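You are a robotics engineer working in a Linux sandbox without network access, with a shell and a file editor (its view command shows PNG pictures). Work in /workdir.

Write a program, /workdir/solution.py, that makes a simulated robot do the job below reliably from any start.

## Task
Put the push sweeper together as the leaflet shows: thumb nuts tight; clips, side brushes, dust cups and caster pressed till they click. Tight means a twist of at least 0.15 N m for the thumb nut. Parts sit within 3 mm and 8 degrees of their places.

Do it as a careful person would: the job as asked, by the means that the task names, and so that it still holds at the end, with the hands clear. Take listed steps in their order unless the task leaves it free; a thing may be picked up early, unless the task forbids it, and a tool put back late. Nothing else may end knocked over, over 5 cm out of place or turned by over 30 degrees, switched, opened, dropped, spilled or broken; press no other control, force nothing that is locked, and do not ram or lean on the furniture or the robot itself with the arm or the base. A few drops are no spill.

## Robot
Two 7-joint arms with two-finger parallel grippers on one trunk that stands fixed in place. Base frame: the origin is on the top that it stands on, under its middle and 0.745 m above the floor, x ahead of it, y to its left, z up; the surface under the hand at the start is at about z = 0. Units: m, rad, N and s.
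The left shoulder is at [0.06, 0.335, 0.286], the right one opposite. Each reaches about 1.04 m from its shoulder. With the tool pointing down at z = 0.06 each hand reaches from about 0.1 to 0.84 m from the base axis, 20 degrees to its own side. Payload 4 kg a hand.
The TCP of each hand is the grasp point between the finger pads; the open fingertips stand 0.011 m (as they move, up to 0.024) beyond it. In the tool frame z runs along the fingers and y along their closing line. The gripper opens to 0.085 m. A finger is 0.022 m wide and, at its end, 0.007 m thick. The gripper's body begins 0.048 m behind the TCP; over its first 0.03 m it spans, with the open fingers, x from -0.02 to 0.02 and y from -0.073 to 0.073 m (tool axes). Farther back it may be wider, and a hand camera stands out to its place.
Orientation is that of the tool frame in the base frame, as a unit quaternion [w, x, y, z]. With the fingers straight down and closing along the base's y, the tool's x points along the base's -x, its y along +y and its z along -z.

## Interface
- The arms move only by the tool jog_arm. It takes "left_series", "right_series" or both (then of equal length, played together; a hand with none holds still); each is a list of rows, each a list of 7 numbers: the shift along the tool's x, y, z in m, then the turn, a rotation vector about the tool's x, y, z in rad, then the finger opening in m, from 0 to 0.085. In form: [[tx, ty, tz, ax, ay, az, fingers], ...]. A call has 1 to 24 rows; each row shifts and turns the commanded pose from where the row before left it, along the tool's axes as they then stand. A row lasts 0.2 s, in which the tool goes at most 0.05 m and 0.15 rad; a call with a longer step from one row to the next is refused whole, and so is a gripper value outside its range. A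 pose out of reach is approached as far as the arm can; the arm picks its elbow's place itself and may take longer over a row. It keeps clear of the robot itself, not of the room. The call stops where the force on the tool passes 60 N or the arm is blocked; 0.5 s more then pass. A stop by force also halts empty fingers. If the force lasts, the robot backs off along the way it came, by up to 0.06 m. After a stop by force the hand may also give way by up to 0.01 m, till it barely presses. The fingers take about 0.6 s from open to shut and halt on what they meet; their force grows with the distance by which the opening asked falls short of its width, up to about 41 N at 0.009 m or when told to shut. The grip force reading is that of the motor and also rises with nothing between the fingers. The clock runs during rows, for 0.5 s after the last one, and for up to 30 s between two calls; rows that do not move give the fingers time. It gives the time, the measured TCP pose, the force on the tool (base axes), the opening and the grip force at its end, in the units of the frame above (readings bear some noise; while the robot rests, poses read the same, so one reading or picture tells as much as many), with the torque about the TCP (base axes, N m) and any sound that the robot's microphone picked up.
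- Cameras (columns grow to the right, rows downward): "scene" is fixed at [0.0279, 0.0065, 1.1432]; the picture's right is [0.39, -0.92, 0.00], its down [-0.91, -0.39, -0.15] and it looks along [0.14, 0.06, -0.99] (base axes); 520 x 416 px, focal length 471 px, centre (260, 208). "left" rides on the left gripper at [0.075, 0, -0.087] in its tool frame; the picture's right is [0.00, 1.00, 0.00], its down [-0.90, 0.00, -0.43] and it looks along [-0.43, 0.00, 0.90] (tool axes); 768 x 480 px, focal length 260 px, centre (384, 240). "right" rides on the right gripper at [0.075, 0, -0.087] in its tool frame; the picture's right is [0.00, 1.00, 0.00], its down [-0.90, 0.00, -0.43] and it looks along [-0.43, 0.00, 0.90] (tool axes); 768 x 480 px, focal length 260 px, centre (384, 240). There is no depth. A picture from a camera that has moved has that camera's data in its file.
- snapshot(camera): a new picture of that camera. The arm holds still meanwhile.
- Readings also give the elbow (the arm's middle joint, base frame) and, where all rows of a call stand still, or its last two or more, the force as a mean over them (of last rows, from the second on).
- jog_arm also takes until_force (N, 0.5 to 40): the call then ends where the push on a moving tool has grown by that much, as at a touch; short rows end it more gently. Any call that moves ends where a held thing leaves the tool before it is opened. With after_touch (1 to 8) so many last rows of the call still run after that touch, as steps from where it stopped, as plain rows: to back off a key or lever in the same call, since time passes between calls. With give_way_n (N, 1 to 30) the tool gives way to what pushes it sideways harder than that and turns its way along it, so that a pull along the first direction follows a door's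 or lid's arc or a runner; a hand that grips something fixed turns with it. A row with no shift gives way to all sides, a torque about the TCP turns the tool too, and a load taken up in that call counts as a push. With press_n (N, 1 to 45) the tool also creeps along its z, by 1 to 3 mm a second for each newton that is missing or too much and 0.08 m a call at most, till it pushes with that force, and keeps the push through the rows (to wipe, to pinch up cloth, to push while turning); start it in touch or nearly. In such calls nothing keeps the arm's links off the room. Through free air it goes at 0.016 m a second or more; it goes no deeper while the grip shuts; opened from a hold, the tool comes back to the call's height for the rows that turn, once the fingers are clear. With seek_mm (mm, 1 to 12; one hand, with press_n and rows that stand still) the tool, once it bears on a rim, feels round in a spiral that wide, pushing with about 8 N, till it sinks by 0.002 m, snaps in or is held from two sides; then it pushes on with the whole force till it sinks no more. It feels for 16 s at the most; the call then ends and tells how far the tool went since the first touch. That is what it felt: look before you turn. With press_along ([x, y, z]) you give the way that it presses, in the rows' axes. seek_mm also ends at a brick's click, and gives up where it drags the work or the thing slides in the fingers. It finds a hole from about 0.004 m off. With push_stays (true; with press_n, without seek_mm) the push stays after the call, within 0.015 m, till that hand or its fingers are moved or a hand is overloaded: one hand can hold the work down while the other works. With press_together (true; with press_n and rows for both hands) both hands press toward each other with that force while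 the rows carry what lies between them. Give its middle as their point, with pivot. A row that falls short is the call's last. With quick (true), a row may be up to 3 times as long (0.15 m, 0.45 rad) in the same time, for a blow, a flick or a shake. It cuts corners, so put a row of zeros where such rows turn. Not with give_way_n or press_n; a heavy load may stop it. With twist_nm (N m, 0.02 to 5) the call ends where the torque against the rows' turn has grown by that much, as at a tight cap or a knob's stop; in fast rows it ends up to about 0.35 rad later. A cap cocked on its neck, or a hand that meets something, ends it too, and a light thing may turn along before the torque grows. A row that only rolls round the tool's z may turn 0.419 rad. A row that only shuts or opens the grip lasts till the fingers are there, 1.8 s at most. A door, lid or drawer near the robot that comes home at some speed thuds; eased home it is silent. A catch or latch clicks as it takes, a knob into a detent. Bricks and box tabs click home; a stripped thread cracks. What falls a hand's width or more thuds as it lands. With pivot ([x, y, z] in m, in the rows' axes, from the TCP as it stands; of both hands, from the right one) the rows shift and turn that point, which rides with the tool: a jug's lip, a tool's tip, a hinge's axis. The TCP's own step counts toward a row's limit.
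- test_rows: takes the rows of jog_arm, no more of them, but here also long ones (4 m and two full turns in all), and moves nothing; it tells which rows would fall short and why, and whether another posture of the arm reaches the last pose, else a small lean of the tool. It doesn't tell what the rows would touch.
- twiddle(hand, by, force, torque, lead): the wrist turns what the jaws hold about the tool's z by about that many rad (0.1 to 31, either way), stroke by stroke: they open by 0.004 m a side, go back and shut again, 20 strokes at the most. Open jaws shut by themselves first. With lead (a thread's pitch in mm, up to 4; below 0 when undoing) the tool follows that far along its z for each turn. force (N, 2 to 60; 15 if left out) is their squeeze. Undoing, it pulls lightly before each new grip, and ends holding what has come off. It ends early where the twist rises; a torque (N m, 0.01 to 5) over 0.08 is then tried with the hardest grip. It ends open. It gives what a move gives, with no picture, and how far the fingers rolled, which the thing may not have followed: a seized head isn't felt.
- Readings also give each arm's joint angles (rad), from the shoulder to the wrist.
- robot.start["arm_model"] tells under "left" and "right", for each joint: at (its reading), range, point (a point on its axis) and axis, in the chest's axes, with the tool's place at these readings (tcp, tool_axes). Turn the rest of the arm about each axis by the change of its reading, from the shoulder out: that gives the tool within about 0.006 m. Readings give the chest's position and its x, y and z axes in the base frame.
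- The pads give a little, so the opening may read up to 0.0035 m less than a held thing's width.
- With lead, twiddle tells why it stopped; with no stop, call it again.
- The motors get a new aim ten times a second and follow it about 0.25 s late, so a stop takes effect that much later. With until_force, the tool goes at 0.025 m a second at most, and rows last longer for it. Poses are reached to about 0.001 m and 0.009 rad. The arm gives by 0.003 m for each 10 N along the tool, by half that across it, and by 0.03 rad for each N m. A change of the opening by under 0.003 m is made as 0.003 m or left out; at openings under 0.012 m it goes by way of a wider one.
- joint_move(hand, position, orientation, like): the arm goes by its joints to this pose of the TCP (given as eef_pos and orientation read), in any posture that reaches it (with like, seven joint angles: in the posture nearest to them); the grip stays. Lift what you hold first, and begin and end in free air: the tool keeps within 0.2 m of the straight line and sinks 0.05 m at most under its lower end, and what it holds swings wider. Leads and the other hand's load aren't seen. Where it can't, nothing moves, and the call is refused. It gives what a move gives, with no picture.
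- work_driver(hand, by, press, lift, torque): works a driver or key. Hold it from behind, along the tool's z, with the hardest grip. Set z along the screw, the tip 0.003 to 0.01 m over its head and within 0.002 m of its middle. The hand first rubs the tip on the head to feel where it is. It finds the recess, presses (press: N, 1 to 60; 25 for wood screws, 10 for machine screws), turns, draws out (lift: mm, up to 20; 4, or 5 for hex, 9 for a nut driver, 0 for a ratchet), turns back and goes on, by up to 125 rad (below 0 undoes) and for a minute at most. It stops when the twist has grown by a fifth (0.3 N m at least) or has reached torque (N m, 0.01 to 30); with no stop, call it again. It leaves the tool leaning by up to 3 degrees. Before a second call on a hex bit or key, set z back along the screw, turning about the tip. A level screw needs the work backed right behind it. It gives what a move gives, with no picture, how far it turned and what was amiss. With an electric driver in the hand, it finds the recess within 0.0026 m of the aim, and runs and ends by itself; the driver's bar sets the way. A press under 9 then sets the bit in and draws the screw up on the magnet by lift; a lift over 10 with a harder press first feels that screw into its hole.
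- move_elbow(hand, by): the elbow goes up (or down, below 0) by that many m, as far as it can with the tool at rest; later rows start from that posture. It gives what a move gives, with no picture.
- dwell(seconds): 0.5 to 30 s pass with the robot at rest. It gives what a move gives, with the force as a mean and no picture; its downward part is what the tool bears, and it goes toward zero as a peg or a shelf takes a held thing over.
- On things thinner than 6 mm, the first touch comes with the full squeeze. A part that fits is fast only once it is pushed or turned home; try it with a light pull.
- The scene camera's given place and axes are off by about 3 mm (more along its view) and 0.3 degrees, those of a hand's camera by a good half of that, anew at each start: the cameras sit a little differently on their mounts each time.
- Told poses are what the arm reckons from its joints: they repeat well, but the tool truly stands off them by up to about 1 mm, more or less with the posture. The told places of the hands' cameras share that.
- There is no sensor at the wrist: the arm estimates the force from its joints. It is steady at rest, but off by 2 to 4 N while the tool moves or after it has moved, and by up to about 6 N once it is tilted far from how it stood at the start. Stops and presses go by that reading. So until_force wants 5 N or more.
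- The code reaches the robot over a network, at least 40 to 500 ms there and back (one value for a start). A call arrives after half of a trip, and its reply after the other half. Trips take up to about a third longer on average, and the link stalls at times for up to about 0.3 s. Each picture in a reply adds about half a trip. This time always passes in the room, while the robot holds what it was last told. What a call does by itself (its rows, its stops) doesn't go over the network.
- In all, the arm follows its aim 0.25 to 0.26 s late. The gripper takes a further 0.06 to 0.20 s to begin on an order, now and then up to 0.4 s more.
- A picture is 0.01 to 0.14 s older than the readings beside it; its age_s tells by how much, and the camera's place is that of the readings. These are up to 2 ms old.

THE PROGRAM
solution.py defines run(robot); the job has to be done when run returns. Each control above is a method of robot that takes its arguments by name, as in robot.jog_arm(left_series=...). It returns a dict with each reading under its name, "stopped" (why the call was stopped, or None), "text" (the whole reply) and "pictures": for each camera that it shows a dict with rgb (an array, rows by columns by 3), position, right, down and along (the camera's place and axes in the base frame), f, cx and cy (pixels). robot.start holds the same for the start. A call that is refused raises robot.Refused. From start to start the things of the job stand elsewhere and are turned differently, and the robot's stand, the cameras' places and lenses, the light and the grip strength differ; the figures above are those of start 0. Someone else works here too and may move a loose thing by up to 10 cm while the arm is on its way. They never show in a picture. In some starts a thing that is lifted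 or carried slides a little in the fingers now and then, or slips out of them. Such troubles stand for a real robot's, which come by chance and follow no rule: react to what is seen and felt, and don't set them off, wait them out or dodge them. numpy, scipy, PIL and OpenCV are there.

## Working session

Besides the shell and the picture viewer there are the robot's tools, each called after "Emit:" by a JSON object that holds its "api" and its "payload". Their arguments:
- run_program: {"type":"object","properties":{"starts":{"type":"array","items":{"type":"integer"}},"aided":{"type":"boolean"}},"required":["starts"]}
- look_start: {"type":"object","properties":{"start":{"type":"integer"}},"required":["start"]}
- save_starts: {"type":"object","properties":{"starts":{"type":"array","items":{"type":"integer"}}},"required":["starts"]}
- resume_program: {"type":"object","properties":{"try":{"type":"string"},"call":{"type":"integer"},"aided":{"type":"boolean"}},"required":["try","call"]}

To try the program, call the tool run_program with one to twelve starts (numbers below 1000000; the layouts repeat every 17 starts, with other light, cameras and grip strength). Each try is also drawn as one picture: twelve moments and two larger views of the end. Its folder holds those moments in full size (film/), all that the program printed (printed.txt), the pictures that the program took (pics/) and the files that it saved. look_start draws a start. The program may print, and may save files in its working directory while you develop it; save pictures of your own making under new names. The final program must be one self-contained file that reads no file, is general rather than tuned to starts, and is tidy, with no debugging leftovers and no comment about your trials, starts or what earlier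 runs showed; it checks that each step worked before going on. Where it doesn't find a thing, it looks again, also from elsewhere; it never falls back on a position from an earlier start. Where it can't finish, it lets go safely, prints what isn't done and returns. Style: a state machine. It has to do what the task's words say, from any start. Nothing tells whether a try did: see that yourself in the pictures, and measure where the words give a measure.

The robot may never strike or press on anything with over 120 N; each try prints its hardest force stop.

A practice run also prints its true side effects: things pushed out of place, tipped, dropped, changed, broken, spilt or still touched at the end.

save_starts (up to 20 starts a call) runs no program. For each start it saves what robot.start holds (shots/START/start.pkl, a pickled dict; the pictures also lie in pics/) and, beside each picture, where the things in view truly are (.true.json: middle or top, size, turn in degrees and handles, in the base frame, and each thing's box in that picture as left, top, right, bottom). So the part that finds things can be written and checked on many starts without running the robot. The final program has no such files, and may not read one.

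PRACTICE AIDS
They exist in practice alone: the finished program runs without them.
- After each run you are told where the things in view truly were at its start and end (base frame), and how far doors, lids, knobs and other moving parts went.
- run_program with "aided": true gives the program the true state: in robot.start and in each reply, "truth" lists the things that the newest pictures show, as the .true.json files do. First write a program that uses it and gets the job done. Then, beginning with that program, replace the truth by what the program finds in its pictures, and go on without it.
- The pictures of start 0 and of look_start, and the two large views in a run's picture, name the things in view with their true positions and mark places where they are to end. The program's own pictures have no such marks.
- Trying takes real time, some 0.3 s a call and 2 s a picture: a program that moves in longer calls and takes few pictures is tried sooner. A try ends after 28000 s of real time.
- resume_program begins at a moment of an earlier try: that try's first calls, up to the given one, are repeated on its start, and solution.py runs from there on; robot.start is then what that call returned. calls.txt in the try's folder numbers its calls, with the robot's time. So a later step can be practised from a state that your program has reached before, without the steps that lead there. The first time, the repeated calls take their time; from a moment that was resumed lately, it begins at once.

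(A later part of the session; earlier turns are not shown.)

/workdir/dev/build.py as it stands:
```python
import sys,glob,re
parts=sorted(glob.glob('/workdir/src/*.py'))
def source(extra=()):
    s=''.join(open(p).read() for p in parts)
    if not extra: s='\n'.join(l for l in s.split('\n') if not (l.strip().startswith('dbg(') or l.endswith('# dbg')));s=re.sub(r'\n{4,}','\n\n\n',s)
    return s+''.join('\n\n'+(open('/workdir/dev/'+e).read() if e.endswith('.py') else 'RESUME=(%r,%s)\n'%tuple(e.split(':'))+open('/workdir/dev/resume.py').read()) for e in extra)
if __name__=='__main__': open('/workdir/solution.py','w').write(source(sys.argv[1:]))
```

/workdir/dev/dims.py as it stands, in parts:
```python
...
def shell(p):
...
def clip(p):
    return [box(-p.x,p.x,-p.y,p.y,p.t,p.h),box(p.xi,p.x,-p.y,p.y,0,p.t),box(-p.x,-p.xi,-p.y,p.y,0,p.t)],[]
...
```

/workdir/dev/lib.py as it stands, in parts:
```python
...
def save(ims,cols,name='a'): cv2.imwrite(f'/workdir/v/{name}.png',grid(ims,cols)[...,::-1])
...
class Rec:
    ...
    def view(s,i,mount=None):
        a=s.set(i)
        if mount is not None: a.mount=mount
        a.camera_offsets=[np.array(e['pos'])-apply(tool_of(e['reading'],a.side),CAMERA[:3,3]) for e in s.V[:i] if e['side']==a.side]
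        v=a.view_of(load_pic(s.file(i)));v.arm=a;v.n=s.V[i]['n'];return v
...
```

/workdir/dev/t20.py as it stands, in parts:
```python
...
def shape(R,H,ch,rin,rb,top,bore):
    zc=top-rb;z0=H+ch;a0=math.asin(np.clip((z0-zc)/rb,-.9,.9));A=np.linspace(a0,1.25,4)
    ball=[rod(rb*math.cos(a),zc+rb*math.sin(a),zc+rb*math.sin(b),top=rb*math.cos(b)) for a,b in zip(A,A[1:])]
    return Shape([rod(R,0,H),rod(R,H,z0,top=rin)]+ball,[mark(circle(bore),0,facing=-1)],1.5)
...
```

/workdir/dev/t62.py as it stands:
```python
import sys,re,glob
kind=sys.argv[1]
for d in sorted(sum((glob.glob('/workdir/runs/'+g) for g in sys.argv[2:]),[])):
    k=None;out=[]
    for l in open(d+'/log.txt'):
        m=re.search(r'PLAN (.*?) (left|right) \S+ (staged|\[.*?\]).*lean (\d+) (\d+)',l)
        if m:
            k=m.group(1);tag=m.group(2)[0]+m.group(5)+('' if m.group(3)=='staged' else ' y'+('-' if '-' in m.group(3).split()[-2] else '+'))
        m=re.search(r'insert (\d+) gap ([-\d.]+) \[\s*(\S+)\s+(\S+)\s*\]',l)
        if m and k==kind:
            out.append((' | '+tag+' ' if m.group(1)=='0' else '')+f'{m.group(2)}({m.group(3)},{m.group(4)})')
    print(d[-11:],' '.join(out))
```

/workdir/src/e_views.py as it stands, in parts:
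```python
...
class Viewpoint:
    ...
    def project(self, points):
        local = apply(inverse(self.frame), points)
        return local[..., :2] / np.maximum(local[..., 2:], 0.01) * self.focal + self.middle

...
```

```bash
cd /workdir; cat > dev/ends.py <<'E'
import sys,glob,cv2,numpy as np
from lib import *
ims=[]
for d in sorted(glob.glob('/workdir/runs/'+sys.argv[1])):
    r=Rec(d.split('/')[-1]);i=len(r.V)-1;v=r.view(i);c=v.project(r.room.shell.corners);lo=np.clip(c.min(0)-25,0,None).astype(int);hi=(c.max(0)+25).astype(int)
    im=np.clip(v.image[lo[1]:hi[1],lo[0]:hi[0]]**0.8*140,0,255).astype(np.uint8);s=min(470/im.shape[1],400/im.shape[0]);im=cv2.resize(im,None,fx=s,fy=s,interpolation=cv2.INTER_CUBIC)
    cv2.putText(im,d.split('start')[-1],(3,16),0,0.6,(255,255,0),2);ims.append(im)
save(ims,4)
E
cd dev; python ends.py '029_*'; python t62.py 'dust cup' '029_*' | cut -c1-150; sed -n '/^def find_shell/,$p' ../src/e_views.py
```

```text
29_start101  | r0 y+ 1.9(-1.,1.1)  | l0 y- 2.0(-0.9,0.8)
29_start102  | r0 y+ 1.5(-0.8,-0.7)  | l0 y- 1.8(-1.6,-1.)
29_start103  | r0 y+ 1.0(-1.3,0.3)  | l0 y- 1.2(-1.2,0.2)
29_start104  | l0 y- 1.0(-0.9,-0.2)  | r0 y+ 1.4(-0.8,0.7)
29_start106  | l0 y- 1.8(-1.1,0.7)  | r10 y+ 1.3(-1.5,-0.6)
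29_start107  | r20 y+ 2.4(-0.8,-0.9)  | r0 y- 1.6(-1.4,-0.3)
29_start112  | r10 y+ 1.5(-1.5,1.4)  | l0 y- 1.5(-1.,0.4)
29_start125  | l10 y- 1.3(-1.5,0.9)  | l0 y+ 1.7(-1.7,-0.5)
029_start88  | r0 y+ 1.6(-1.2,0.6)  | l0 y- 1.6(-0.9,0.5)
029_start96  | l0 y+ 0.9(-0.8,-0.3)  | l20 y- 1.0(-1.2,0.5)
029_start98  | l0 y- 1.3(-0.9,-0.7)  | r10 y+ 1.1(-1.3,-0.8)
029_start99  | r10 y+ 0.7(-0.6,0.8)  | l0 y- 1.1(-1.2,-0.8)
def find_shell(views, contents=(), others=()):
    """The shell's frame and its agreement, from the teal that the views show on the table."""
    step = 0.006
    cells, size = table_grid(step)
    cells[:, 2] = 0.012
    votes = np.zeros(len(cells), np.float32)
    for view in views:
        shown = np.flatnonzero(view.shows(cells, others))
        pixels = view.project(cells[shown])
        (red, blue), bright = view.sample(view.tint, pixels).T, view.sample(view.bright, pixels)
        is_teal = (red < -0.25) & (blue > red + 0.15) & (blue < 0.15)
        is_table = (np.hypot(red, blue) < 0.12) & (np.abs(bright + 0.2) < 0.45)
        votes[shown] += np.select([is_teal, is_table], [1, -1], 0.2 if contents else -1)
    votes = np.clip(votes, -1, 1).reshape(size)
    around = np.mgrid[-33:34, -33:34].reshape(2, -1).T * step
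    best = -math.inf
    for yaw in np.arange(0, 180, 4) * DEG:
        beyond = (np.abs(around @ turn(EZ * yaw)[:2, :2]) - (0.095, 0.137)).max(1).reshape(67, 67)
        scores = cv2.filter2D(votes, -1, np.float32((beyond < 0) * 2.0 - (beyond < 0.025)))
        if scores.max() > best:
            best, guess = scores.max(), flat_pose(*cells[scores.argmax(), :2], yaw)
    view, results = max(views, key=lambda v: v.shows(apply(guess, SHELL.points[::20])).sum()), []
    for frame in guess @ END_FOR_END:
        for sway, reach in ((15, 29), (6, 9))[not contents:]:
            hiding = [thing.at(frame @ thing.frame) for thing in contents]
            frame = sweep(view, Thing(SHELL, frame), np.arange(-sway, sway + 1, 1.5) * DEG, reach, hiding)
        results.append(fit_shell(view, frame, contents, ON_TABLE))
    return max(results, key=lambda result: result[1])


def find_leaflet(views, shell):
    """The leaflet's frame and how well its drawings are seen there; it stands somewhere beyond the shell."""
    inked = [(s + ds, y + dy, 0) for s, y in LEAFLET_DRAWINGS for ds in (-8, 8) for dy in (-16, 0, 16)]
    blank = [(s, y, 0) for s in (9, 97, 169, 262, 290) for y in range(-200, 201, 40)]
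    blank += [(s, y, 0) for s in (45, 133, 218) for y in (-250, -210, 210, 250)]
    spots = apply(LEAFLET_FACE, np.array(inked + blank) * MM)
    worth = np.r_[np.ones(len(inked)), np.full(len(blank), -len(inked) / len(blank))]
    colours = []
    for view in views:
        colourful = np.clip((norm(view.tint) - 0.1) / 0.1, 0, 1)
        pixels = np.mgrid[0:PICTURE_SIZE[1]:4, 0:PICTURE_SIZE[0]:4].reshape(2, -1)[::-1].T
        rays = np.insert((pixels - view.middle) / view.focal, 2, 1, 1)
        clear = view.shows(apply(view.frame, 0.25 * rays)).reshape(PICTURE_SIZE[::-1] // 4)
        clear = cv2.resize(clear.astype(np.float32), tuple(PICTURE_SIZE))
        colours.append((cv2.GaussianBlur(colourful, (0, 0), 2) - 0.4) * clear)

    def scores(places, yaw):
        points = places[:, None] + spots @ turn(EZ * yaw).T
        return sum(view.sample(colour, view.project(points)) for view, colour in zip(views, colours)) @ worth

    heading = math.atan2(*shell[1::-1, 3]) if shell[:2, 0] @ shell[:2, 3] < 0 else yaw_of(shell)
    frame = flat_pose(*shell[:2, 3], heading) @ pose((0.27, 0, 0))
    for (depth, width, sway), step in (((0.15, 0.3, 36), 0.015), ((0.02, 0.02, 6), 0.004)):
        places = apply(frame, np.mgrid[-depth:depth:step, -width:width:step, 0:1].reshape(3, -1).T)
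        yaws = yaw_of(frame) + np.linspace(-sway, sway, 13) * DEG
        table = np.array([scores(places, yaw) for yaw in yaws])
        k, j = np.unravel_index(table.argmax(), table.shape)
        frame = flat_pose(*places[j, :2], yaws[k])
    return frame, table.max() / len(inked)
```

View /workdir/v/a.png

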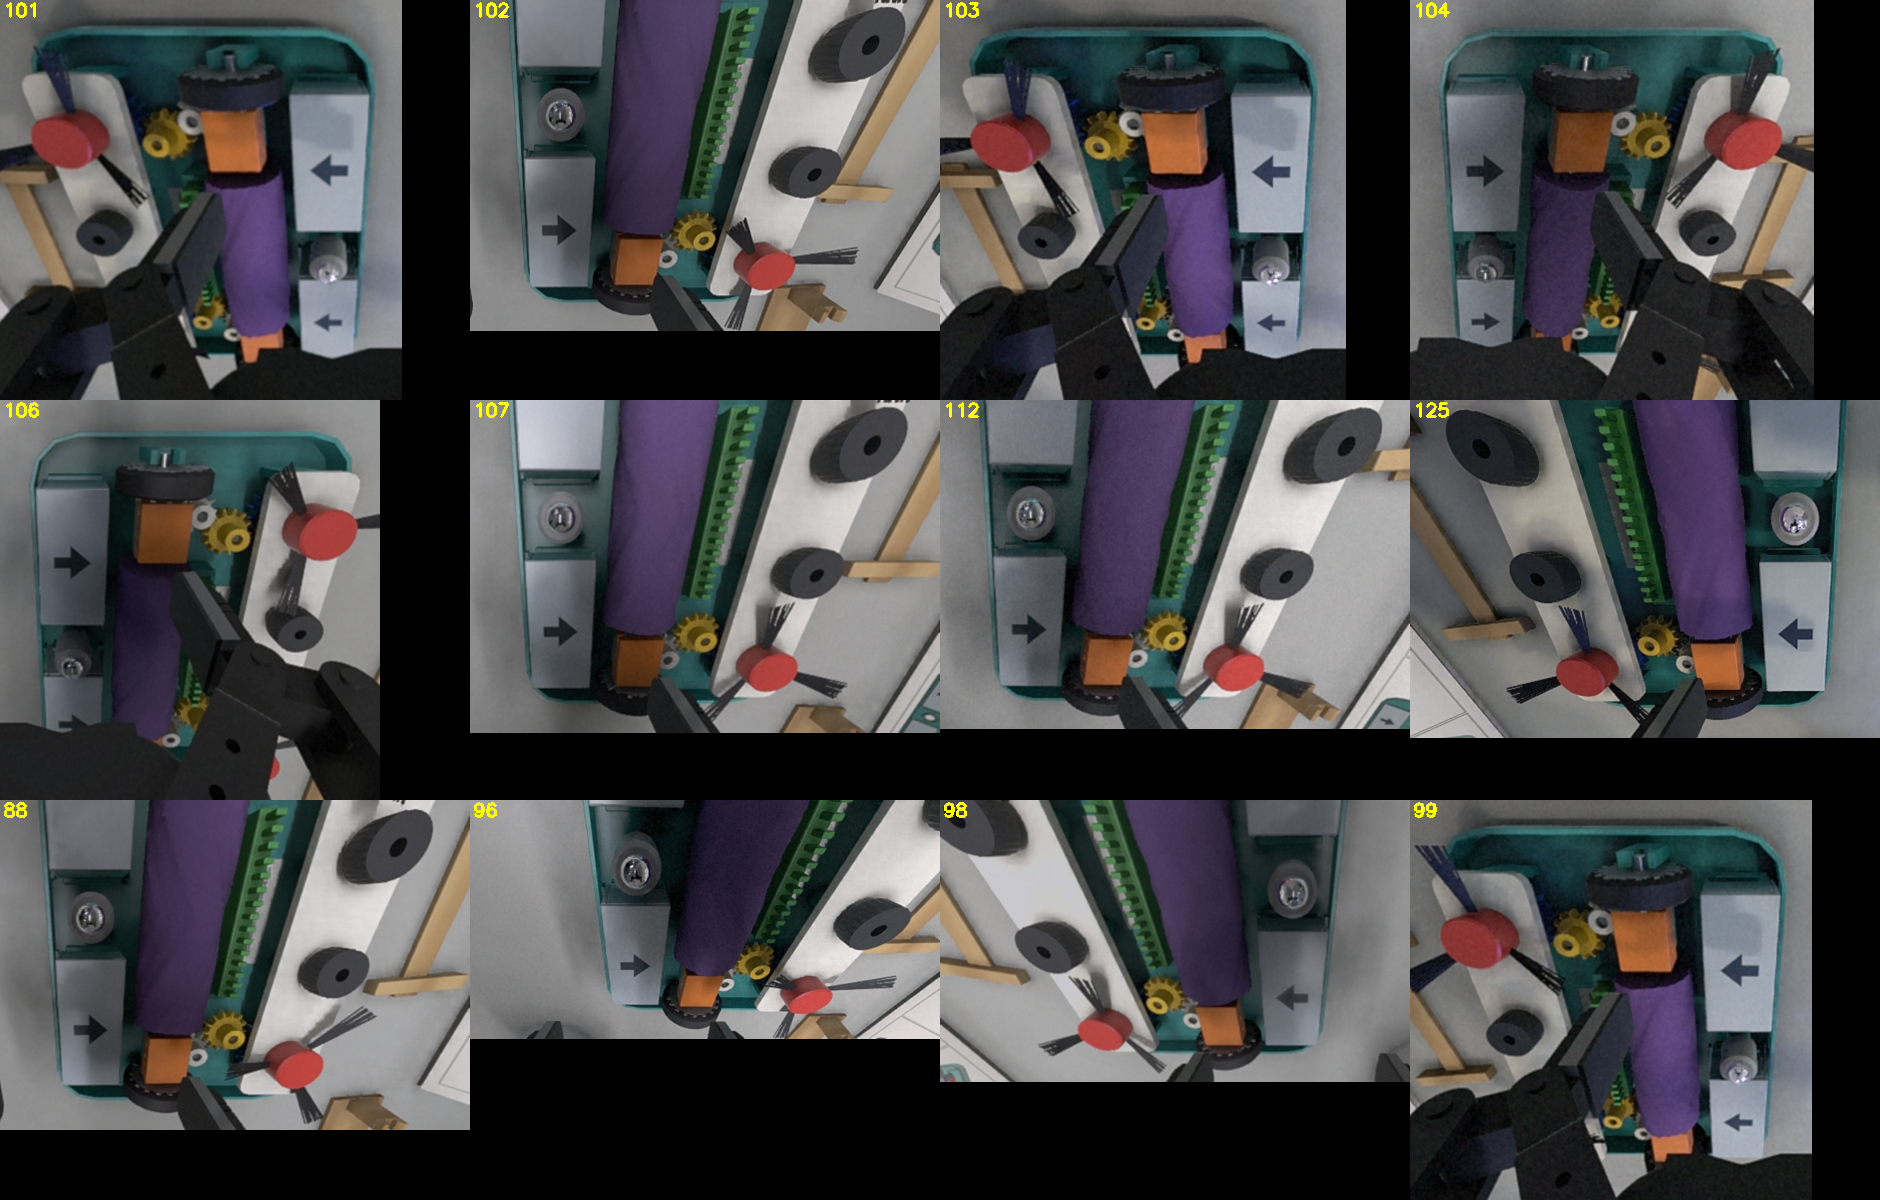

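View /workdir/runs/029_start96/film.png

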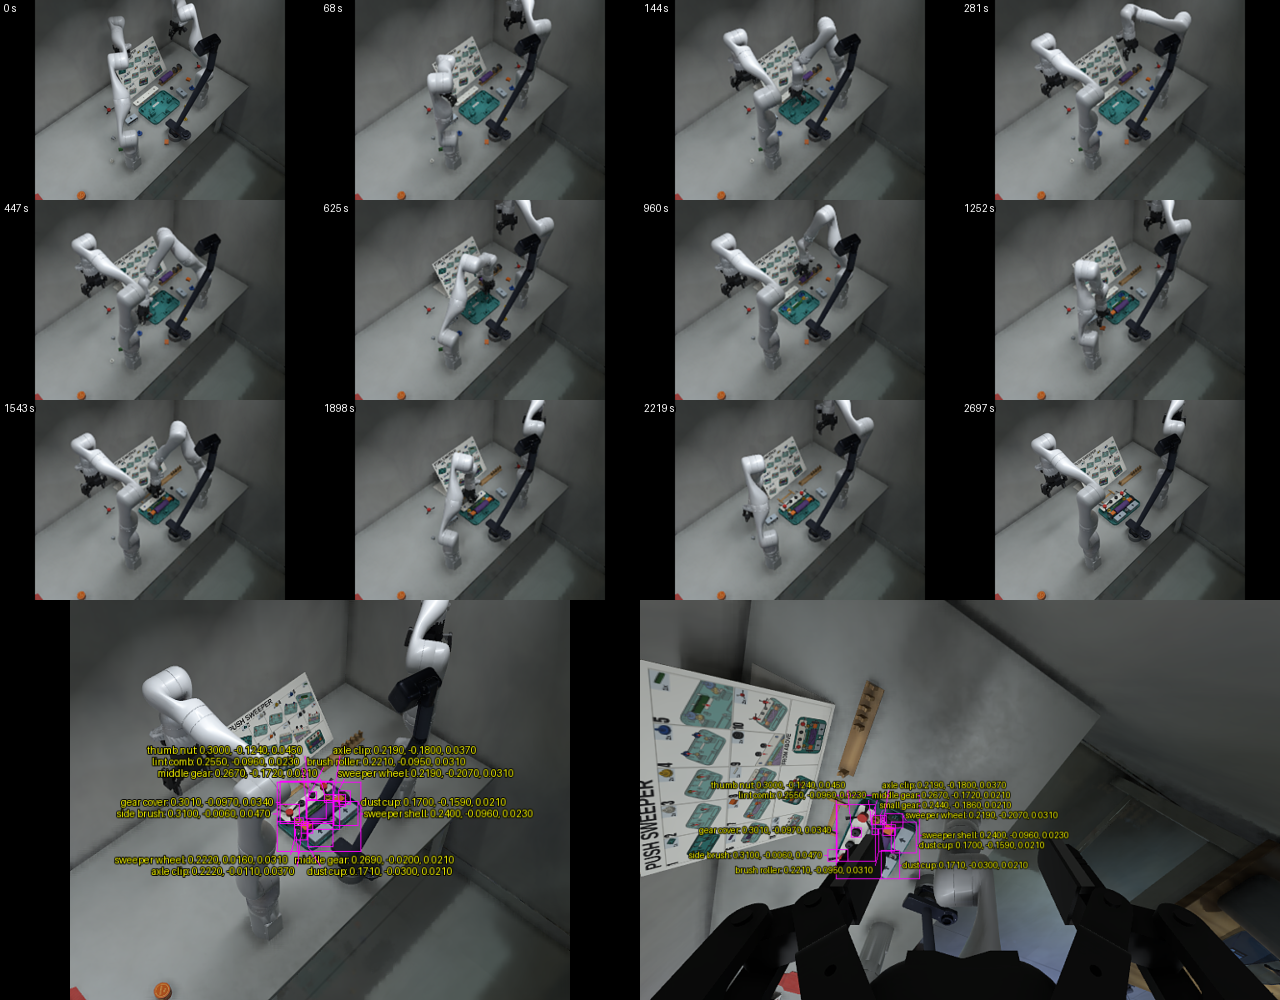

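```bash
cd /workdir; wc -l src/*.py; ls runs | tail -15
```

```text
    95 src/a_head.py
   163 src/b_solids.py
    97 src/c_shapes.py
   124 src/d_robot.py
   339 src/e_views.py
   230 src/f_kinds.py
   302 src/g_finder.py
   428 src/h_motion.py
   219 src/i_plan.py
   261 src/j_scout.py
   576 src/k_job.py
  2834 total
026_start97
027_start87
028_start87
029_start101
029_start102
029_start103
029_start104
029_start106
029_start107
029_start112
029_start125
029_start88
029_start96
029_start98
029_start99
```

```bash
cd /workdir; cat src/k_job.py
```

```text
# ---------------------------------------------------------------- the job

class State(Enum):
    GET_BEARINGS = auto()
    SURVEY = auto()
    CHOOSE = auto()
    SEARCH = auto()
    APPROACH = auto()
    GRASP = auto()
    SET_ASIDE = auto()
    ALIGN = auto()
    INSERT = auto()
    START_THREAD = auto()
    SCREW_DOWN = auto()
    TIGHTEN = auto()
    RELEASE = auto()
    CHECK = auto()
    PRESS = auto()
    RECORD = auto()
    RECOVER = auto()
    FIND_SHELL = auto()
    GIVE_UP = auto()
    CLEAR_HANDS = auto()
    DONE = auto()


PATIENCE = 70                   # rounds of the state machine that one part may take
AIMS = np.array([(0, 0), (0, 0), (0.8, 0), (-0.8, 0), (0, 0.8), (0, -0.8), (1.7, 0), (-1.7, 0), (1, 1.5), (-1, -1.5),
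                 (1, -1.5), (-1, 1.5), (2.7, 0), (-2.7, 0)]) * MM        # along and across the pads
WAY_INTO_BAY = [(1.3, -1.8, 6.6, 4), (1.3, 1.1, 6.6, 4), (1.3, 0.9, 6.4, 0), (-1.6, 0.7, 6.3, 0),
                (-1.3, 0.6, 0.5, 0)]      # a cup's leading edge: mm ahead, lengthwise and up, and degrees of dip
PITCH, NEARLY_DOWN, NUDGE, TIGHT = 1.0 * MM, 0.4 * MM, 0.075, 0.21


def off(a, b):  # dbg
    d = inverse(b) @ a  # dbg
    return f'{(d[:3, 3] / MM).round(2)} {(turn_of(d) / DEG).round(1)}'  # dbg


class Job:
    """The state machine: each state is the method of the same name, and returns the next state."""

    def __init__(self, robot):
        self.robot, self.room = robot, Room()
        self.arms = left, right = Arm(robot, "left", self.room), Arm(robot, "right", self.room)
        left.other, right.other = right, left
        self.scout, self.planner = Scout(self.room, self.arms), Planner(self.room, self.arms)
        self.begin_afresh()

    def begin_afresh(self):
        """Forgets what concerned only the part just fitted."""
        self.plan, self.setback, self.staged = None, None, False
        self.rounds, self.troubles = 0, 0
        self.last_place, self.leads = None, []
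        self.is_placed = self.is_tight = self.has_slid_down = self.has_fallen = self.room.heard_click = False
        self.rejections = 0                             # of the way in which the part sits, since it was last taken

    def run(self, state=State.GET_BEARINGS):
        while state is not State.DONE:
            dbg(state.name, self.arms[0].reading['time'])
            try:
                state = getattr(self, state.name.lower())()
            except MISHAPS as setback:
                dbg(__import__('traceback').format_exc()) if not isinstance(setback, Setback) else 0
                print(f"{state.name}: {setback}")
                self.setback, self.troubles, self.rounds = setback, self.troubles + 1, self.rounds + 2
                state = State.RECOVER if self.rounds < PATIENCE + 12 else State.GIVE_UP
        left = [f"{kind.name} ({len(self.room.open_places[kind])})" for kind in self.room.wanted]
        print("not done: " + ", ".join(left) if left else "the sweeper is put together")

    @property
    def arm(self):
        return self.plan.arm

    @property
    def kind(self):
        return self.plan.part.kind

    @property
    def placed(self):
        """The part as it will be at the end of its trip."""
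        plan = self.plan
        return Part(plan.part.shape, plan.goal if plan.place is None else self.room.shell.frame @ plan.goal, self.kind)

    def seat(self, above=0.0):
        """The tool's pose when the part is so far above the end of its trip."""
        return shifted(self.placed.frame @ self.plan.grasp, EZ * above)

    def hover(self):
        """The tool's pose before it comes down to take the part."""
        return backed_off(self.plan.part.frame @ self.plan.grasp, rise_of(self.plan.part))

    def gap(self):
        return self.arm.tool[2, 3] - self.seat()[2, 3]

    def sits(self, part, place):
        height = part and part.height_over(self.room.shell.frame @ place)
        return height is not None and height < part.kind.headroom

    # ---- finding things

    def get_bearings(self):
        room = self.room
        for arm in self.arms:
            centres, radii = arm.chain.beads(arm.posture[None], FULL_OPEN)
            room.widen(centres[0], radii)
            room.widen(arm.chain.shoulder, 0.1)
            room.on_table = np.vstack([room.on_table, arm.chain.shoulder[:2]])
        room.widen(np.zeros(3), 0.2)
        if self.troubles:
            for arm in self.arms:
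                arm.slide(arm.aim @ spun(EY * 0.15 * self.troubles * (-1) ** self.troubles))
        views = [arm.look() for arm in self.arms]
        shell, agreement = find_shell(views)
        leaflet, legibility = find_leaflet(views, shell)
        dbg('  bearings', round(agreement, 2), round(legibility, 2))
        if agreement < 0.2:
            raise Setback("the shell is not in sight")
        room.shell, room.leaflet = Thing(SHELL, shell), Thing(LEAFLET, leaflet)
        room.widen(room.leaflet.corners, 0)
        self.scout.stake_out(room.shell, ELBOW_ROOM)
        self.scout.doubt(room.shell.centre, 0.5)
        for arm in self.arms:
            arm.slide(shifted(arm.aim, EZ * (0.38 - arm.aim[2, 3])), 0.03)
        return State.SURVEY

    def survey(self):
        room, scout = self.room, self.scout
        for arm in self.arms:
            if not arm.calibrated:
                for view in scout.calibrate(arm):
                    scout.notice(view)
                for _ in range(3):
                    scout.look_round([arm])
        for _ in range(6):
            if all(sum(part.kind is kind and part.evidence > 0.2 for part in room.loose) >= len(kind.places) for kind in KINDS):
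                break
            scout.look_round()
        scout.surroundings = LEAST_ROOM
        dbg([(p.kind.name, round(p.evidence, 2)) for p in sorted(self.room.parts, key=lambda p: KINDS.index(p.kind))])
        return State.CHOOSE

    def choose(self):
        room, self.plan, self.is_placed, self.room.hoped = self.room, None, False, 0.0
        self.rounds += 1
        if not room.wanted or self.rounds > PATIENCE:
            return State.CLEAR_HANDS
        kind = room.wanted[0]
        places = room.open_places[kind]
        parts = sorted((part for part in room.loose if part.kind is kind and part.is_sure),
                       key=lambda part: -part.trust - max(part.evidence, part.studied))[:len(places)]
        if len(parts) < len(places):
            return State.SEARCH
        for part in parts:
            if not part.studied and (kind is CASTER or not part.is_upright or self.troubles > 1):
                self.scout.study(part)
                return State.CHOOSE
        parts, may_stage = [part for part in parts if room.is_in_shell(part.centre)][:1] or parts, not self.staged
        for part, place in itertools.product(parts, places):
            if self.sits(part, place):
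                parts, places, may_stage = [part], [place], False
        self.plan, self.leads = self.planner.best(parts, places, may_stage), []
        if self.plan is None or self.plan.cost > 5:
            for part in parts:
                self.scout.stake_out(part, ELBOW_ROOM)
            self.plan = self.planner.best(parts, places, may_stage)
        for beyond in (0.015, 0.035, 0.065, 0.1, 0.15):
            if self.plan is None:
                room.hoped = beyond * ~room.walled
                self.plan = self.planner.best(parts, places, may_stage)
        if self.plan is None:
            for part in parts:
                part.studied = False
            raise Setback(f"no grasp on the {kind.name} can be reached")
        dbg('PLAN', kind.name, self.plan.arm.side, round(self.plan.cost, 2), 'staged' if self.plan.place is None else self.plan.place[:3, 3], self.plan.part.centre.round(3), 'w', round(self.plan.width / MM, 1), 'lean', round(math.acos(np.clip(-(self.plan.part.frame @ self.plan.grasp)[2, 2], -1, 1)) / DEG), round(math.acos(np.clip(-self.seat()[2, 2], -1, 1)) / DEG))
        take = self.plan.part.frame @ self.plan.grasp
        room.hope_only_for(self.arm.extents(self.arm.chain.solve(np.array([take, self.hover(), self.seat()]))[0]))
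        return State.APPROACH

    def search(self):
        """One step in the search for a part: at doubtful sightings, where it last was, then everywhere."""
        room, scout, kind, last = self.room, self.scout, self.room.wanted[0], self.last_place
        unsure = [part for part in room.loose if part.kind is kind and not part.is_sure
                  and not any(other.kind is kind and other.overlaps(part) for other in scout.dismissed)]
        likely = [part for part in unsure if part.evidence > 0.12 or len(self.leads) == 1]
        if likely:
            scout.study(max(likely, key=lambda part: part.evidence))
            return State.CHOOSE
        if not self.leads:
            if last is not None:
                scout.doubt(last, 0.15)
                self.leads += [scout.look_round] * (0 if room.is_in_shell(last, 0.02) else 2)
                self.leads += [partial(scout.rummage, kind, last, 0.08)]
            self.leads += [scout.look_round] * 3 + [partial(scout.rummage, kind, room.shell.centre, 0.14)]
            self.leads += [partial(scout.doubt, room.shell.centre, 0.7)] + [scout.look_round] * 8 + [scout.dismissed.clear]
        self.leads.pop(0)()
        return State.CHOOSE

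    # ---- taking a part

    def approach(self):
        arm, part, planned, hover = self.arm, self.plan.part, self.plan.part.frame, self.hover()
        arm.other.park([hover, self.seat(0.05)])
        if not arm.can_open_wide(arm.chain.solve(hover[None])[0][0]):
            arm.set_grip(self.plan.width + 2 * self.plan.play)
        arm.travel(hover)
        arm.open_wide()
        self.last_place = part.centre
        if self.plan.place is not None and self.sits(part, self.plan.place) and (self.rejections < 2 or self.kind.threaded):
            self.room.parts.remove(part)
            return State.RELEASE
        score = self.scout.notice(arm.look()).get(part, 0)
        if not part.studied and score < part.kind.doubt + 0.1:
            part.evidence = min(part.evidence, 0.3)
        is_there = part in self.room.parts and part.is_sure
        dbg('  seen', round(score, 2), is_there, off(part.frame, planned))
        is_as_planned = norm(apply(planned, part.shape.centre) - part.centre) < 0.012 and (
            norm(turn_of(part.frame @ inverse(planned))) < 20 * DEG)
        return State.GRASP if is_there and is_as_planned and self.planner.can_take(self.plan) else State.CHOOSE

    def grasp(self):
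        plan, arm, part, room = self.plan, self.arm, self.plan.part, self.room
        arm.grip = min(plan.width + 2 * plan.play, FULL_OPEN)
        arm.slide(backed_off(part.frame @ plan.grasp, 0.03))
        free = leeway((1, 1, 1), (3, 3, 3)) if part.askew else leeway((20, 20, 0.4), (0, 0, 20))
        frame, agreement = refit(arm.look(), part, leeway((3, 3, 0), (0, 0, 3)) * (not part.askew), free,
                                 others=[room.shell] + room.fitted)
        dbg('  close', round(agreement, 2), off(frame, part.frame))
        part.evidence, part.studied = 0.3, False
        if agreement < 0.45 * part.score:
            raise Setback(f"the {part.kind.name} is no longer where it was")
        target = frame @ plan.grasp
        if not arm.sink(target, unit((backed_off(target, 1) - target)[:3, 3])):
            raise Setback(f"the fingers met something on their way to the {part.kind.name}")
        arm.set_grip(0)
        missed = inverse(arm.tool) @ target
        dbg('  width', round(arm.opening / MM, 1), 'missed', off(target, arm.tool), arm.force)
        if abs(arm.opening - plan.width) > 2 * MM + 0.03 * plan.width:
            raise Setback(f"the fingers don't find the {part.kind.name} as it was seen")
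        plan.grasp = plan.grasp @ inverse(pose(missed[:3, 3] * (1, 0, 1), turn(turn_of(missed) * EY)))
        room.parts.remove(part)
        room.stands += [part.stand] * bool(part.stand)
        arm.load, plan.width = Part(part.shape, inverse(plan.grasp), part.kind), arm.opening
        room.heard_click, self.has_fallen, self.rejections = False, False, 0
        arm.slide(shifted(arm.aim, EZ * rise_of(part)))
        return State.SET_ASIDE if plan.place is None else State.ALIGN

    def follow_load(self, view):
        """Takes note of how the part lies between the pads; tells whether it has slid or turned there."""
        arm, tool = self.arm, view.told @ inverse(CAMERA)
        load, axes = arm.load.at(tool @ arm.load.frame), arm.level_axes
        outline = Outline(view, load)
        stayed = outline.agreement(settle([outline], load, leeway((0.4, 0.4, 0.7), (0.5, 1, 1)), axes, (3, 2, 2)))
        choices = [refit(view, load, leeway((along, 0, down), (0, 14, 0)),
                         leeway((along + 0.3, 0.4, down + 0.3), (0.5, 8, 1)), axes) for along, down in ((0, 8), (5, 0))]
        choices = [(agreement - 0.06 * order, frame) for order, (frame, agreement) in enumerate(choices)
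                   if load.at(frame).centre[2] < load.centre[2] + MM]
        agreement, frame = max(choices, key=lambda choice: choice[0], default=(0, load.frame))
        shift, twist = load.offset_from(frame)
        has_slid = agreement > max(stayed + 0.18, 0.5) and (shift > 1.2 * MM or twist > 3 * DEG)
        dbg('  load', round(stayed, 2), round(agreement, 2), ((load.at(frame).centre - load.centre) @ axes / MM).round(1), round(twist / DEG, 1), round(arm.opening / MM, 1), 'SLID' * int(has_slid))
        load = load.at(frame) if has_slid else load
        if load.shape.radius > 0.04:        # a long part shows even how it has settled
            frame, agreement = fit(view, load, leeway((1.5, 0.5, 2), (1, 3, 1.5)), axes)
            dbg('  settled', round(agreement, 2), ((load.at(frame).centre - load.centre) @ axes / MM).round(1), (turn_of(frame @ inverse(load.frame)) @ axes / DEG).round(1))
            load = load.at(frame) if agreement > 0.62 else load
        arm.load.frame = inverse(tool) @ load.frame
        self.plan.grasp = inverse(arm.load.frame)
        return has_slid

    def carry_on(self, places):
        """Finds a new goal for the part in the fingers."""
        plan = self.planner.onward(self.plan, places)
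        self.plan = plan or replace(self.plan, goal=self.plan.part.frame, place=None)
        return State.SET_ASIDE if self.plan.place is None else State.ALIGN

    def set_aside(self):
        arm, part = self.arm, self.placed
        arm.other.park([arm.tool, self.seat(0.05)])
        arm.travel(self.seat(rise_of(part)))
        view = arm.look()
        has_slid = self.follow_load(view)
        self.scout.notice(view, [arm.carried])
        if self.rounds < PATIENCE and (has_slid or any(other.overlaps(part) for other in self.room.loose if other.is_sure)):
            self.rounds += 4
            return self.carry_on([])
        arm.slide(self.seat(0.015))
        arm.sink(self.seat(0.5 * MM))
        part.evidence, self.last_place, self.staged = 0.25, part.centre, True
        self.room.parts.append(part)
        self.let_go(WIDE_PLAY)
        self.scout.notice(arm.look())
        return State.CHOOSE

    def let_go(self, play):
        arm = self.arm
        arm.load = None
        arm.set_grip(max(arm.opening, self.plan.width + 2 * play))
        arm.slide(backed_off(arm.aim, max(CARRY_HEIGHT + 0.025 - arm.aim[2, 3], 0.03)), 0.008)
        arm.open_wide()

    # ---- fitting it

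    def sight(self):
        """Looks at the shell and the held part; tells whether either is far from where it was taken to be."""
        view, before = self.arm.look(), self.seat()
        self.follow_load(view)
        self.scout.track_shell(view, [self.arm.carried])
        dbg('  seat', off(self.seat(), before))
        return norm(self.seat()[:3, 3] - before[:3, 3]) > 0.012 or norm(turn_of(self.seat() @ inverse(before))) > 5 * DEG

    def align(self):
        if self.carry_on([self.plan.place]) is State.SET_ASIDE:
            return State.SET_ASIDE
        arm = self.arm
        arm.other.park([arm.tool, self.seat(0.05)])
        arm.travel(self.seat(rise_of(self.placed)))
        if self.sight():
            return self.back_out()
        arm.slide(self.seat(self.kind.entry + 4 * MM))
        return self.back_out() if self.sight() else State.INSERT

    def back_out(self):
        """Lifts the part clear, to come at its place anew."""
        self.arm.slide(shifted(self.arm.aim, EZ * max(rise_of(self.placed) - self.gap(), 0)))
        self.rounds += 4
        return State.ALIGN if self.rounds < PATIENCE else self.carry_on([])

    def ways_into_bay(self):
        """The tool's poses that feel a dust cup into its bay: one end dips past its stop and is drawn against it, the
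        other follows, and then the back is drawn against its rail. Either end may lead, where the arm has room."""
        cup, arm, ways = self.placed, self.arm, []
        for end in (1, -1, 0):
            edge, axes = apply(cup.frame, EY * end * cup.shape.high[1]), cup.frame[:3, :3]
            moves = [np.r_[axes @ (ahead, end * along, up) * MM, axes @ EX * -end * dip * DEG]
                     for ahead, along, up, dip in WAY_INTO_BAY]
            ways.append(np.array([nudged(self.seat(), move, edge) for move in moves]))
        strains = [arm.strain(way[:2], arm.opening, self.room.obstacles()).max() for way in ways[:2]]
        dbg('  ways', np.round(strains, 2))
        return [ways[k] for k in np.argsort(strains) if math.isfinite(strains[k])] or ways[2:]

    def lower_into_bay(self, aim, attempt):
        ways = self.ways_into_bay()
        first, *steps, last = [shifted(tool, aim) for tool in ways[attempt % len(ways)]]
        if self.arm.sink(first):
            for tool in steps:
                self.arm.step(tool, 2 * MM)
            self.arm.sink(last)

    def insert(self):
        arm, kind = self.arm, self.kind
        low = kind.entry - 3 * MM if kind is NUT else 0.5 * MM
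        for attempt, aim in enumerate(AIMS @ arm.level_axes.T[:2]):
            if attempt:
                arm.slide(shifted(arm.aim, EZ * (kind.entry + 4 * MM - self.gap())), 4 * MM)
                if self.sight():
                    return self.back_out()
                arm.slide(shifted(self.seat(kind.entry + 3 * MM), aim), 4 * MM)
            enough = min((2.2 + 0.4 * attempt + 1.3 * kind.clicks) * MM, kind.nearly_in)
            enough = kind.entry + 1.2 * MM if kind is NUT else enough
            target = shifted(self.seat(low), aim)
            if kind is CUP:
                self.lower_into_bay(aim, attempt)
            else:
                arm.sink(target)
            for share in (0.25, -0.25, 0.5) * kind.meshes:
                if enough < self.gap() < kind.entry - 4 * MM:
                    arm.sink(nudged(target, np.r_[0, 0, 0, EZ * share * kind.period], self.placed.centre))
            dbg('  insert', attempt, 'gap', round(self.gap() / MM, 1), ((arm.tool[:3, 3] - self.seat()[:3, 3]) @ self.room.shell.frame[:3, :2] / MM).round(1), arm.force)
            if self.gap() < enough or kind.clicks and self.room.heard_click:
                break
        else:
            raise Setback(f"the {kind.name} doesn't go into its place")
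        self.is_placed = True
        for force in (18, 30) * kind.clicks:
            if not self.room.heard_click:
                arm.push_down(force)
                dbg('  push', force, 'gap', round(self.gap() / MM, 1), arm.force, self.room.heard_click)
        return State.START_THREAD if kind is NUT else State.RELEASE

    def start_thread(self):
        arm = self.arm
        arm.push_down(8, np.tile(np.r_[0, 0, 0, EZ * STROKE / 16], (16, 1)))
        dbg('  started', round(self.gap() / MM, 1), arm.force, round(arm.twist, 3))
        self.has_slid_down = self.gap() < 3.5 * MM
        return State.RELEASE

    def height_of_nut(self):
        """How far the nut between the open fingers stands above its seat, as the camera sees it."""
        view = self.arm.look()
        before = self.seat()  # dbg
        self.scout.track_shell(view, [self.placed])
        nut = self.scout.at_place(self.placed, [view])
        dbg('  gap', round(self.gap() / MM, 1), 'shell yaw', round(yaw_of(self.room.shell.frame) / DEG, 1), off(self.seat(), before), self.arm.posture.round(2))
        if nut is None:
            raise Setback("the thumb nut is not on its stud")
        return nut.height_over(self.placed.frame)

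    def grip_nut(self, height, depth):
        """Takes the nut at the beginning of a stroke, and bears down on it as far as the arm gives by that depth."""
        arm = self.arm
        arm.slide(self.seat(height))
        arm.set_grip(0)
        if abs(arm.opening - self.plan.width) > 2.5 * MM:
            raise Setback("the fingers don't find the thumb nut")
        arm.step(shifted(arm.aim, -EZ * depth), 2 * MM)

    def free_nut(self):
        arm = self.arm
        arm.step(shifted(arm.aim, EZ * (arm.tool[2, 3] - arm.aim[2, 3])), 2 * MM)
        arm.set_grip(self.plan.width + 2 * WIDE_PLAY)

    def screw_down(self):
        arm, lead, midway = self.arm, PITCH * STROKE / math.tau, spun(EZ * STROKE / 2)
        arm.other.park([self.seat(0.05) @ midway])
        arm.travel(self.seat(0.05) @ midway)
        arm.grip = self.plan.width + 2 * WIDE_PLAY
        arm.slide(self.seat(NUT.entry + 4 * MM) @ midway)
        for _ in range(10):
            levels = np.arange(self.height_of_nut(), NEARLY_DOWN + lead, -lead)[:3]
            if not len(levels):
                return State.TIGHTEN
            for level in levels:
                self.grip_nut(level, 2 * MM)
                is_stiff = arm.roll(STROKE, 0.2, PITCH, twist_nm=0.35)
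                dbg('  stroke', is_stiff, round(arm.twist, 2), arm.force) if is_stiff else 0
                self.free_nut()
                if is_stiff:
                    break
        raise Setback("the thumb nut doesn't run down its thread")

    def turn_against_twist(self, idle):
        """One short stroke, bearing down to hold the shell; gives the turn after which the nut felt tight, if it did."""
        arm, twists, before = self.arm, [], self.room.shell.frame
        self.grip_nut(0, 7 * MM)
        while len(twists) < 3 or len(twists) < 14 and np.mean(twists[-3:]) < TIGHT:
            arm.roll(NUDGE, NUDGE)
            twists.append(arm.twist - idle)
        dbg('  twists', np.round(twists, 2), arm.force, off(arm.tool, self.seat()))
        self.free_nut()
        is_down = self.height_of_nut() < 0.8 * MM
        dragged = norm(turn_of(self.room.shell.frame @ inverse(before)))
        if is_down and (np.mean(twists[-3:]) >= TIGHT or dragged > 5 * DEG):
            return len(twists) * NUDGE - dragged
        return math.inf

    def tighten(self):
        """The twist is read against that of an empty stroke. A tight nut resists again as soon as it is taken anew."""
        arm, idle, has_resisted = self.arm, [], False
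        arm.slide(self.seat(MM))
        for _ in range(9):
            arm.roll(1.5 * NUDGE, 2 * NUDGE)
            idle.append(arm.twist)
        dbg('  idle', np.round(idle, 2))
        for _ in range(12):
            free_turn = self.turn_against_twist(np.mean(idle))
            if has_resisted and free_turn < 30 * DEG:
                self.is_tight = True
                return State.RELEASE
            has_resisted = math.isfinite(free_turn)
        self.rounds += PATIENCE // 4
        raise Setback("the thumb nut doesn't get tight")

    def release(self):
        self.is_placed = True
        self.let_go(CLOSE_PLAY)
        return State.CHECK

    def check(self):
        scout, kind, view = self.scout, self.kind, self.arm.look()
        scout.track_shell(view, [self.placed])
        self.last_place, found = self.placed.centre, scout.at_place(self.placed, [view])
        if self.is_tight or kind.clicks and self.room.heard_click:
            return State.RECORD
        if self.has_slid_down:
            overturned = scout.at_place(self.placed.at(self.placed.frame @ NUT.rests[-1]), [view])
            if overturned and overturned.score > 0.85 * (found.score if found else 0):
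                self.has_slid_down = False
                return self.reject(overturned, "the thumb nut is upside down")
        if self.has_fallen or not self.sits(found, self.plan.place):
            views = scout.views_of(self.placed.centre, 0.7 * self.placed.shape.radius)
            found = scout.at_place(self.placed, views)
        if not self.sits(found, self.plan.place):
            return self.reject(found, f"the {kind.name} doesn't sit in its place")
        return State.SCREW_DOWN if kind is NUT else State.PRESS if kind.clicks else State.RECORD

    def reject(self, part, reason):
        """The part counts as loose again, and is looked for if it wasn't seen."""
        print(reason)
        self.room.parts += [part] if part and (part.score > 0.55 or not part.studied) else []
        self.rejections, self.troubles, self.rounds = self.rejections + 1, self.troubles + 1, self.rounds + 2
        return State.CHOOSE

    def press(self):
        arm, tool = self.arm, self.planner.pressing(self.arm, self.placed)
        if tool is not None:
            arm.other.park([tool])
            arm.travel(shifted(tool, EZ * 0.04))
            arm.set_grip(0)
            arm.slide(shifted(tool, EZ * 0.01))
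            arm.sink(tool)
            for force in (25, 35, 45):
                if not self.room.heard_click:
                    arm.push_down(force)
                    dbg('  press', force, off(arm.tool, tool), arm.force, self.room.heard_click)
            arm.slide(shifted(tool, EZ * 0.04))
            arm.open_wide()
        if self.room.heard_click:
            return State.RECORD
        return self.reject(replace(self.placed, evidence=0.25), f"the {self.kind.name} doesn't click")

    def record(self):
        plan, room = self.plan, self.room
        room.parts.append(Part(plan.part.shape, plan.goal, self.kind, fitted=True))
        room.open_places[self.kind] = [place for place in room.open_places[self.kind] if place is not plan.place]
        self.begin_afresh()
        return State.CHOOSE

    # ---- setbacks, and the end

    def recover(self):
        """Frees the hand from where the setback left it."""
        if self.room.shell is None:
            return State.GET_BEARINGS
        if self.plan:
            arm = self.arm
            if isinstance(self.setback, Slip):
                self.has_fallen = True
                self.last_place = apply(arm.tool, apply(inverse(self.plan.grasp), self.kind.shape.centre))
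                self.is_placed |= self.plan.place is not None and norm((self.last_place - self.placed.centre)[:2]) < 4 * MM
            elif not self.scout.has_lost_shell:
                self.planner.shun(arm, arm.tool)
            self.is_placed |= bool(self.kind.clicks and arm.load and self.room.heard_click)
            if arm.load and not self.is_placed:
                arm.step(shifted(arm.aim, EZ * max(CARRY_HEIGHT - arm.carried.corners[:, 2].min(), 0)), 8 * MM)
            else:
                self.let_go(CLOSE_PLAY if self.is_placed else self.plan.play)
        return State.FIND_SHELL if self.scout.has_lost_shell else self.take_up_again([])

    def find_shell(self):
        self.scout.find_shell_again()
        return self.take_up_again([self.plan.place] if self.plan and self.plan.place is not None else [])

    def take_up_again(self, places):
        """The state in which the work goes on after a setback; a part in the fingers may go to these places."""
        if self.is_placed:
            return State.CHECK
        if self.plan and self.arm.load:
            return self.carry_on(places)
        if self.plan:
            self.scout.notice(self.arm.look())
        return State.CHOOSE if all(arm.calibrated for arm in self.arms) or self.rounds > PATIENCE else State.SURVEY

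    def give_up(self):
        """Sets down what is still held, straight below where it is, and lifts the open hands."""
        for arm in self.arms:
            with suppress(*MISHAPS):
                if arm.load:
                    arm.sink(shifted(arm.aim, -EZ * arm.carried.corners[:, 2].min()))
            arm.load = None
            with suppress(*MISHAPS):
                arm.set_grip(arm.opening + 2 * CLOSE_PLAY)
                arm.step(backed_off(arm.aim, max(0.15 - arm.aim[2, 3], 0)), 8 * MM)
        return State.CLEAR_HANDS

    def clear_hands(self):
        for arm in self.arms:
            with suppress(*MISHAPS):
                arm.park()
        return State.DONE


def run(robot):
    Job(robot).run()
```

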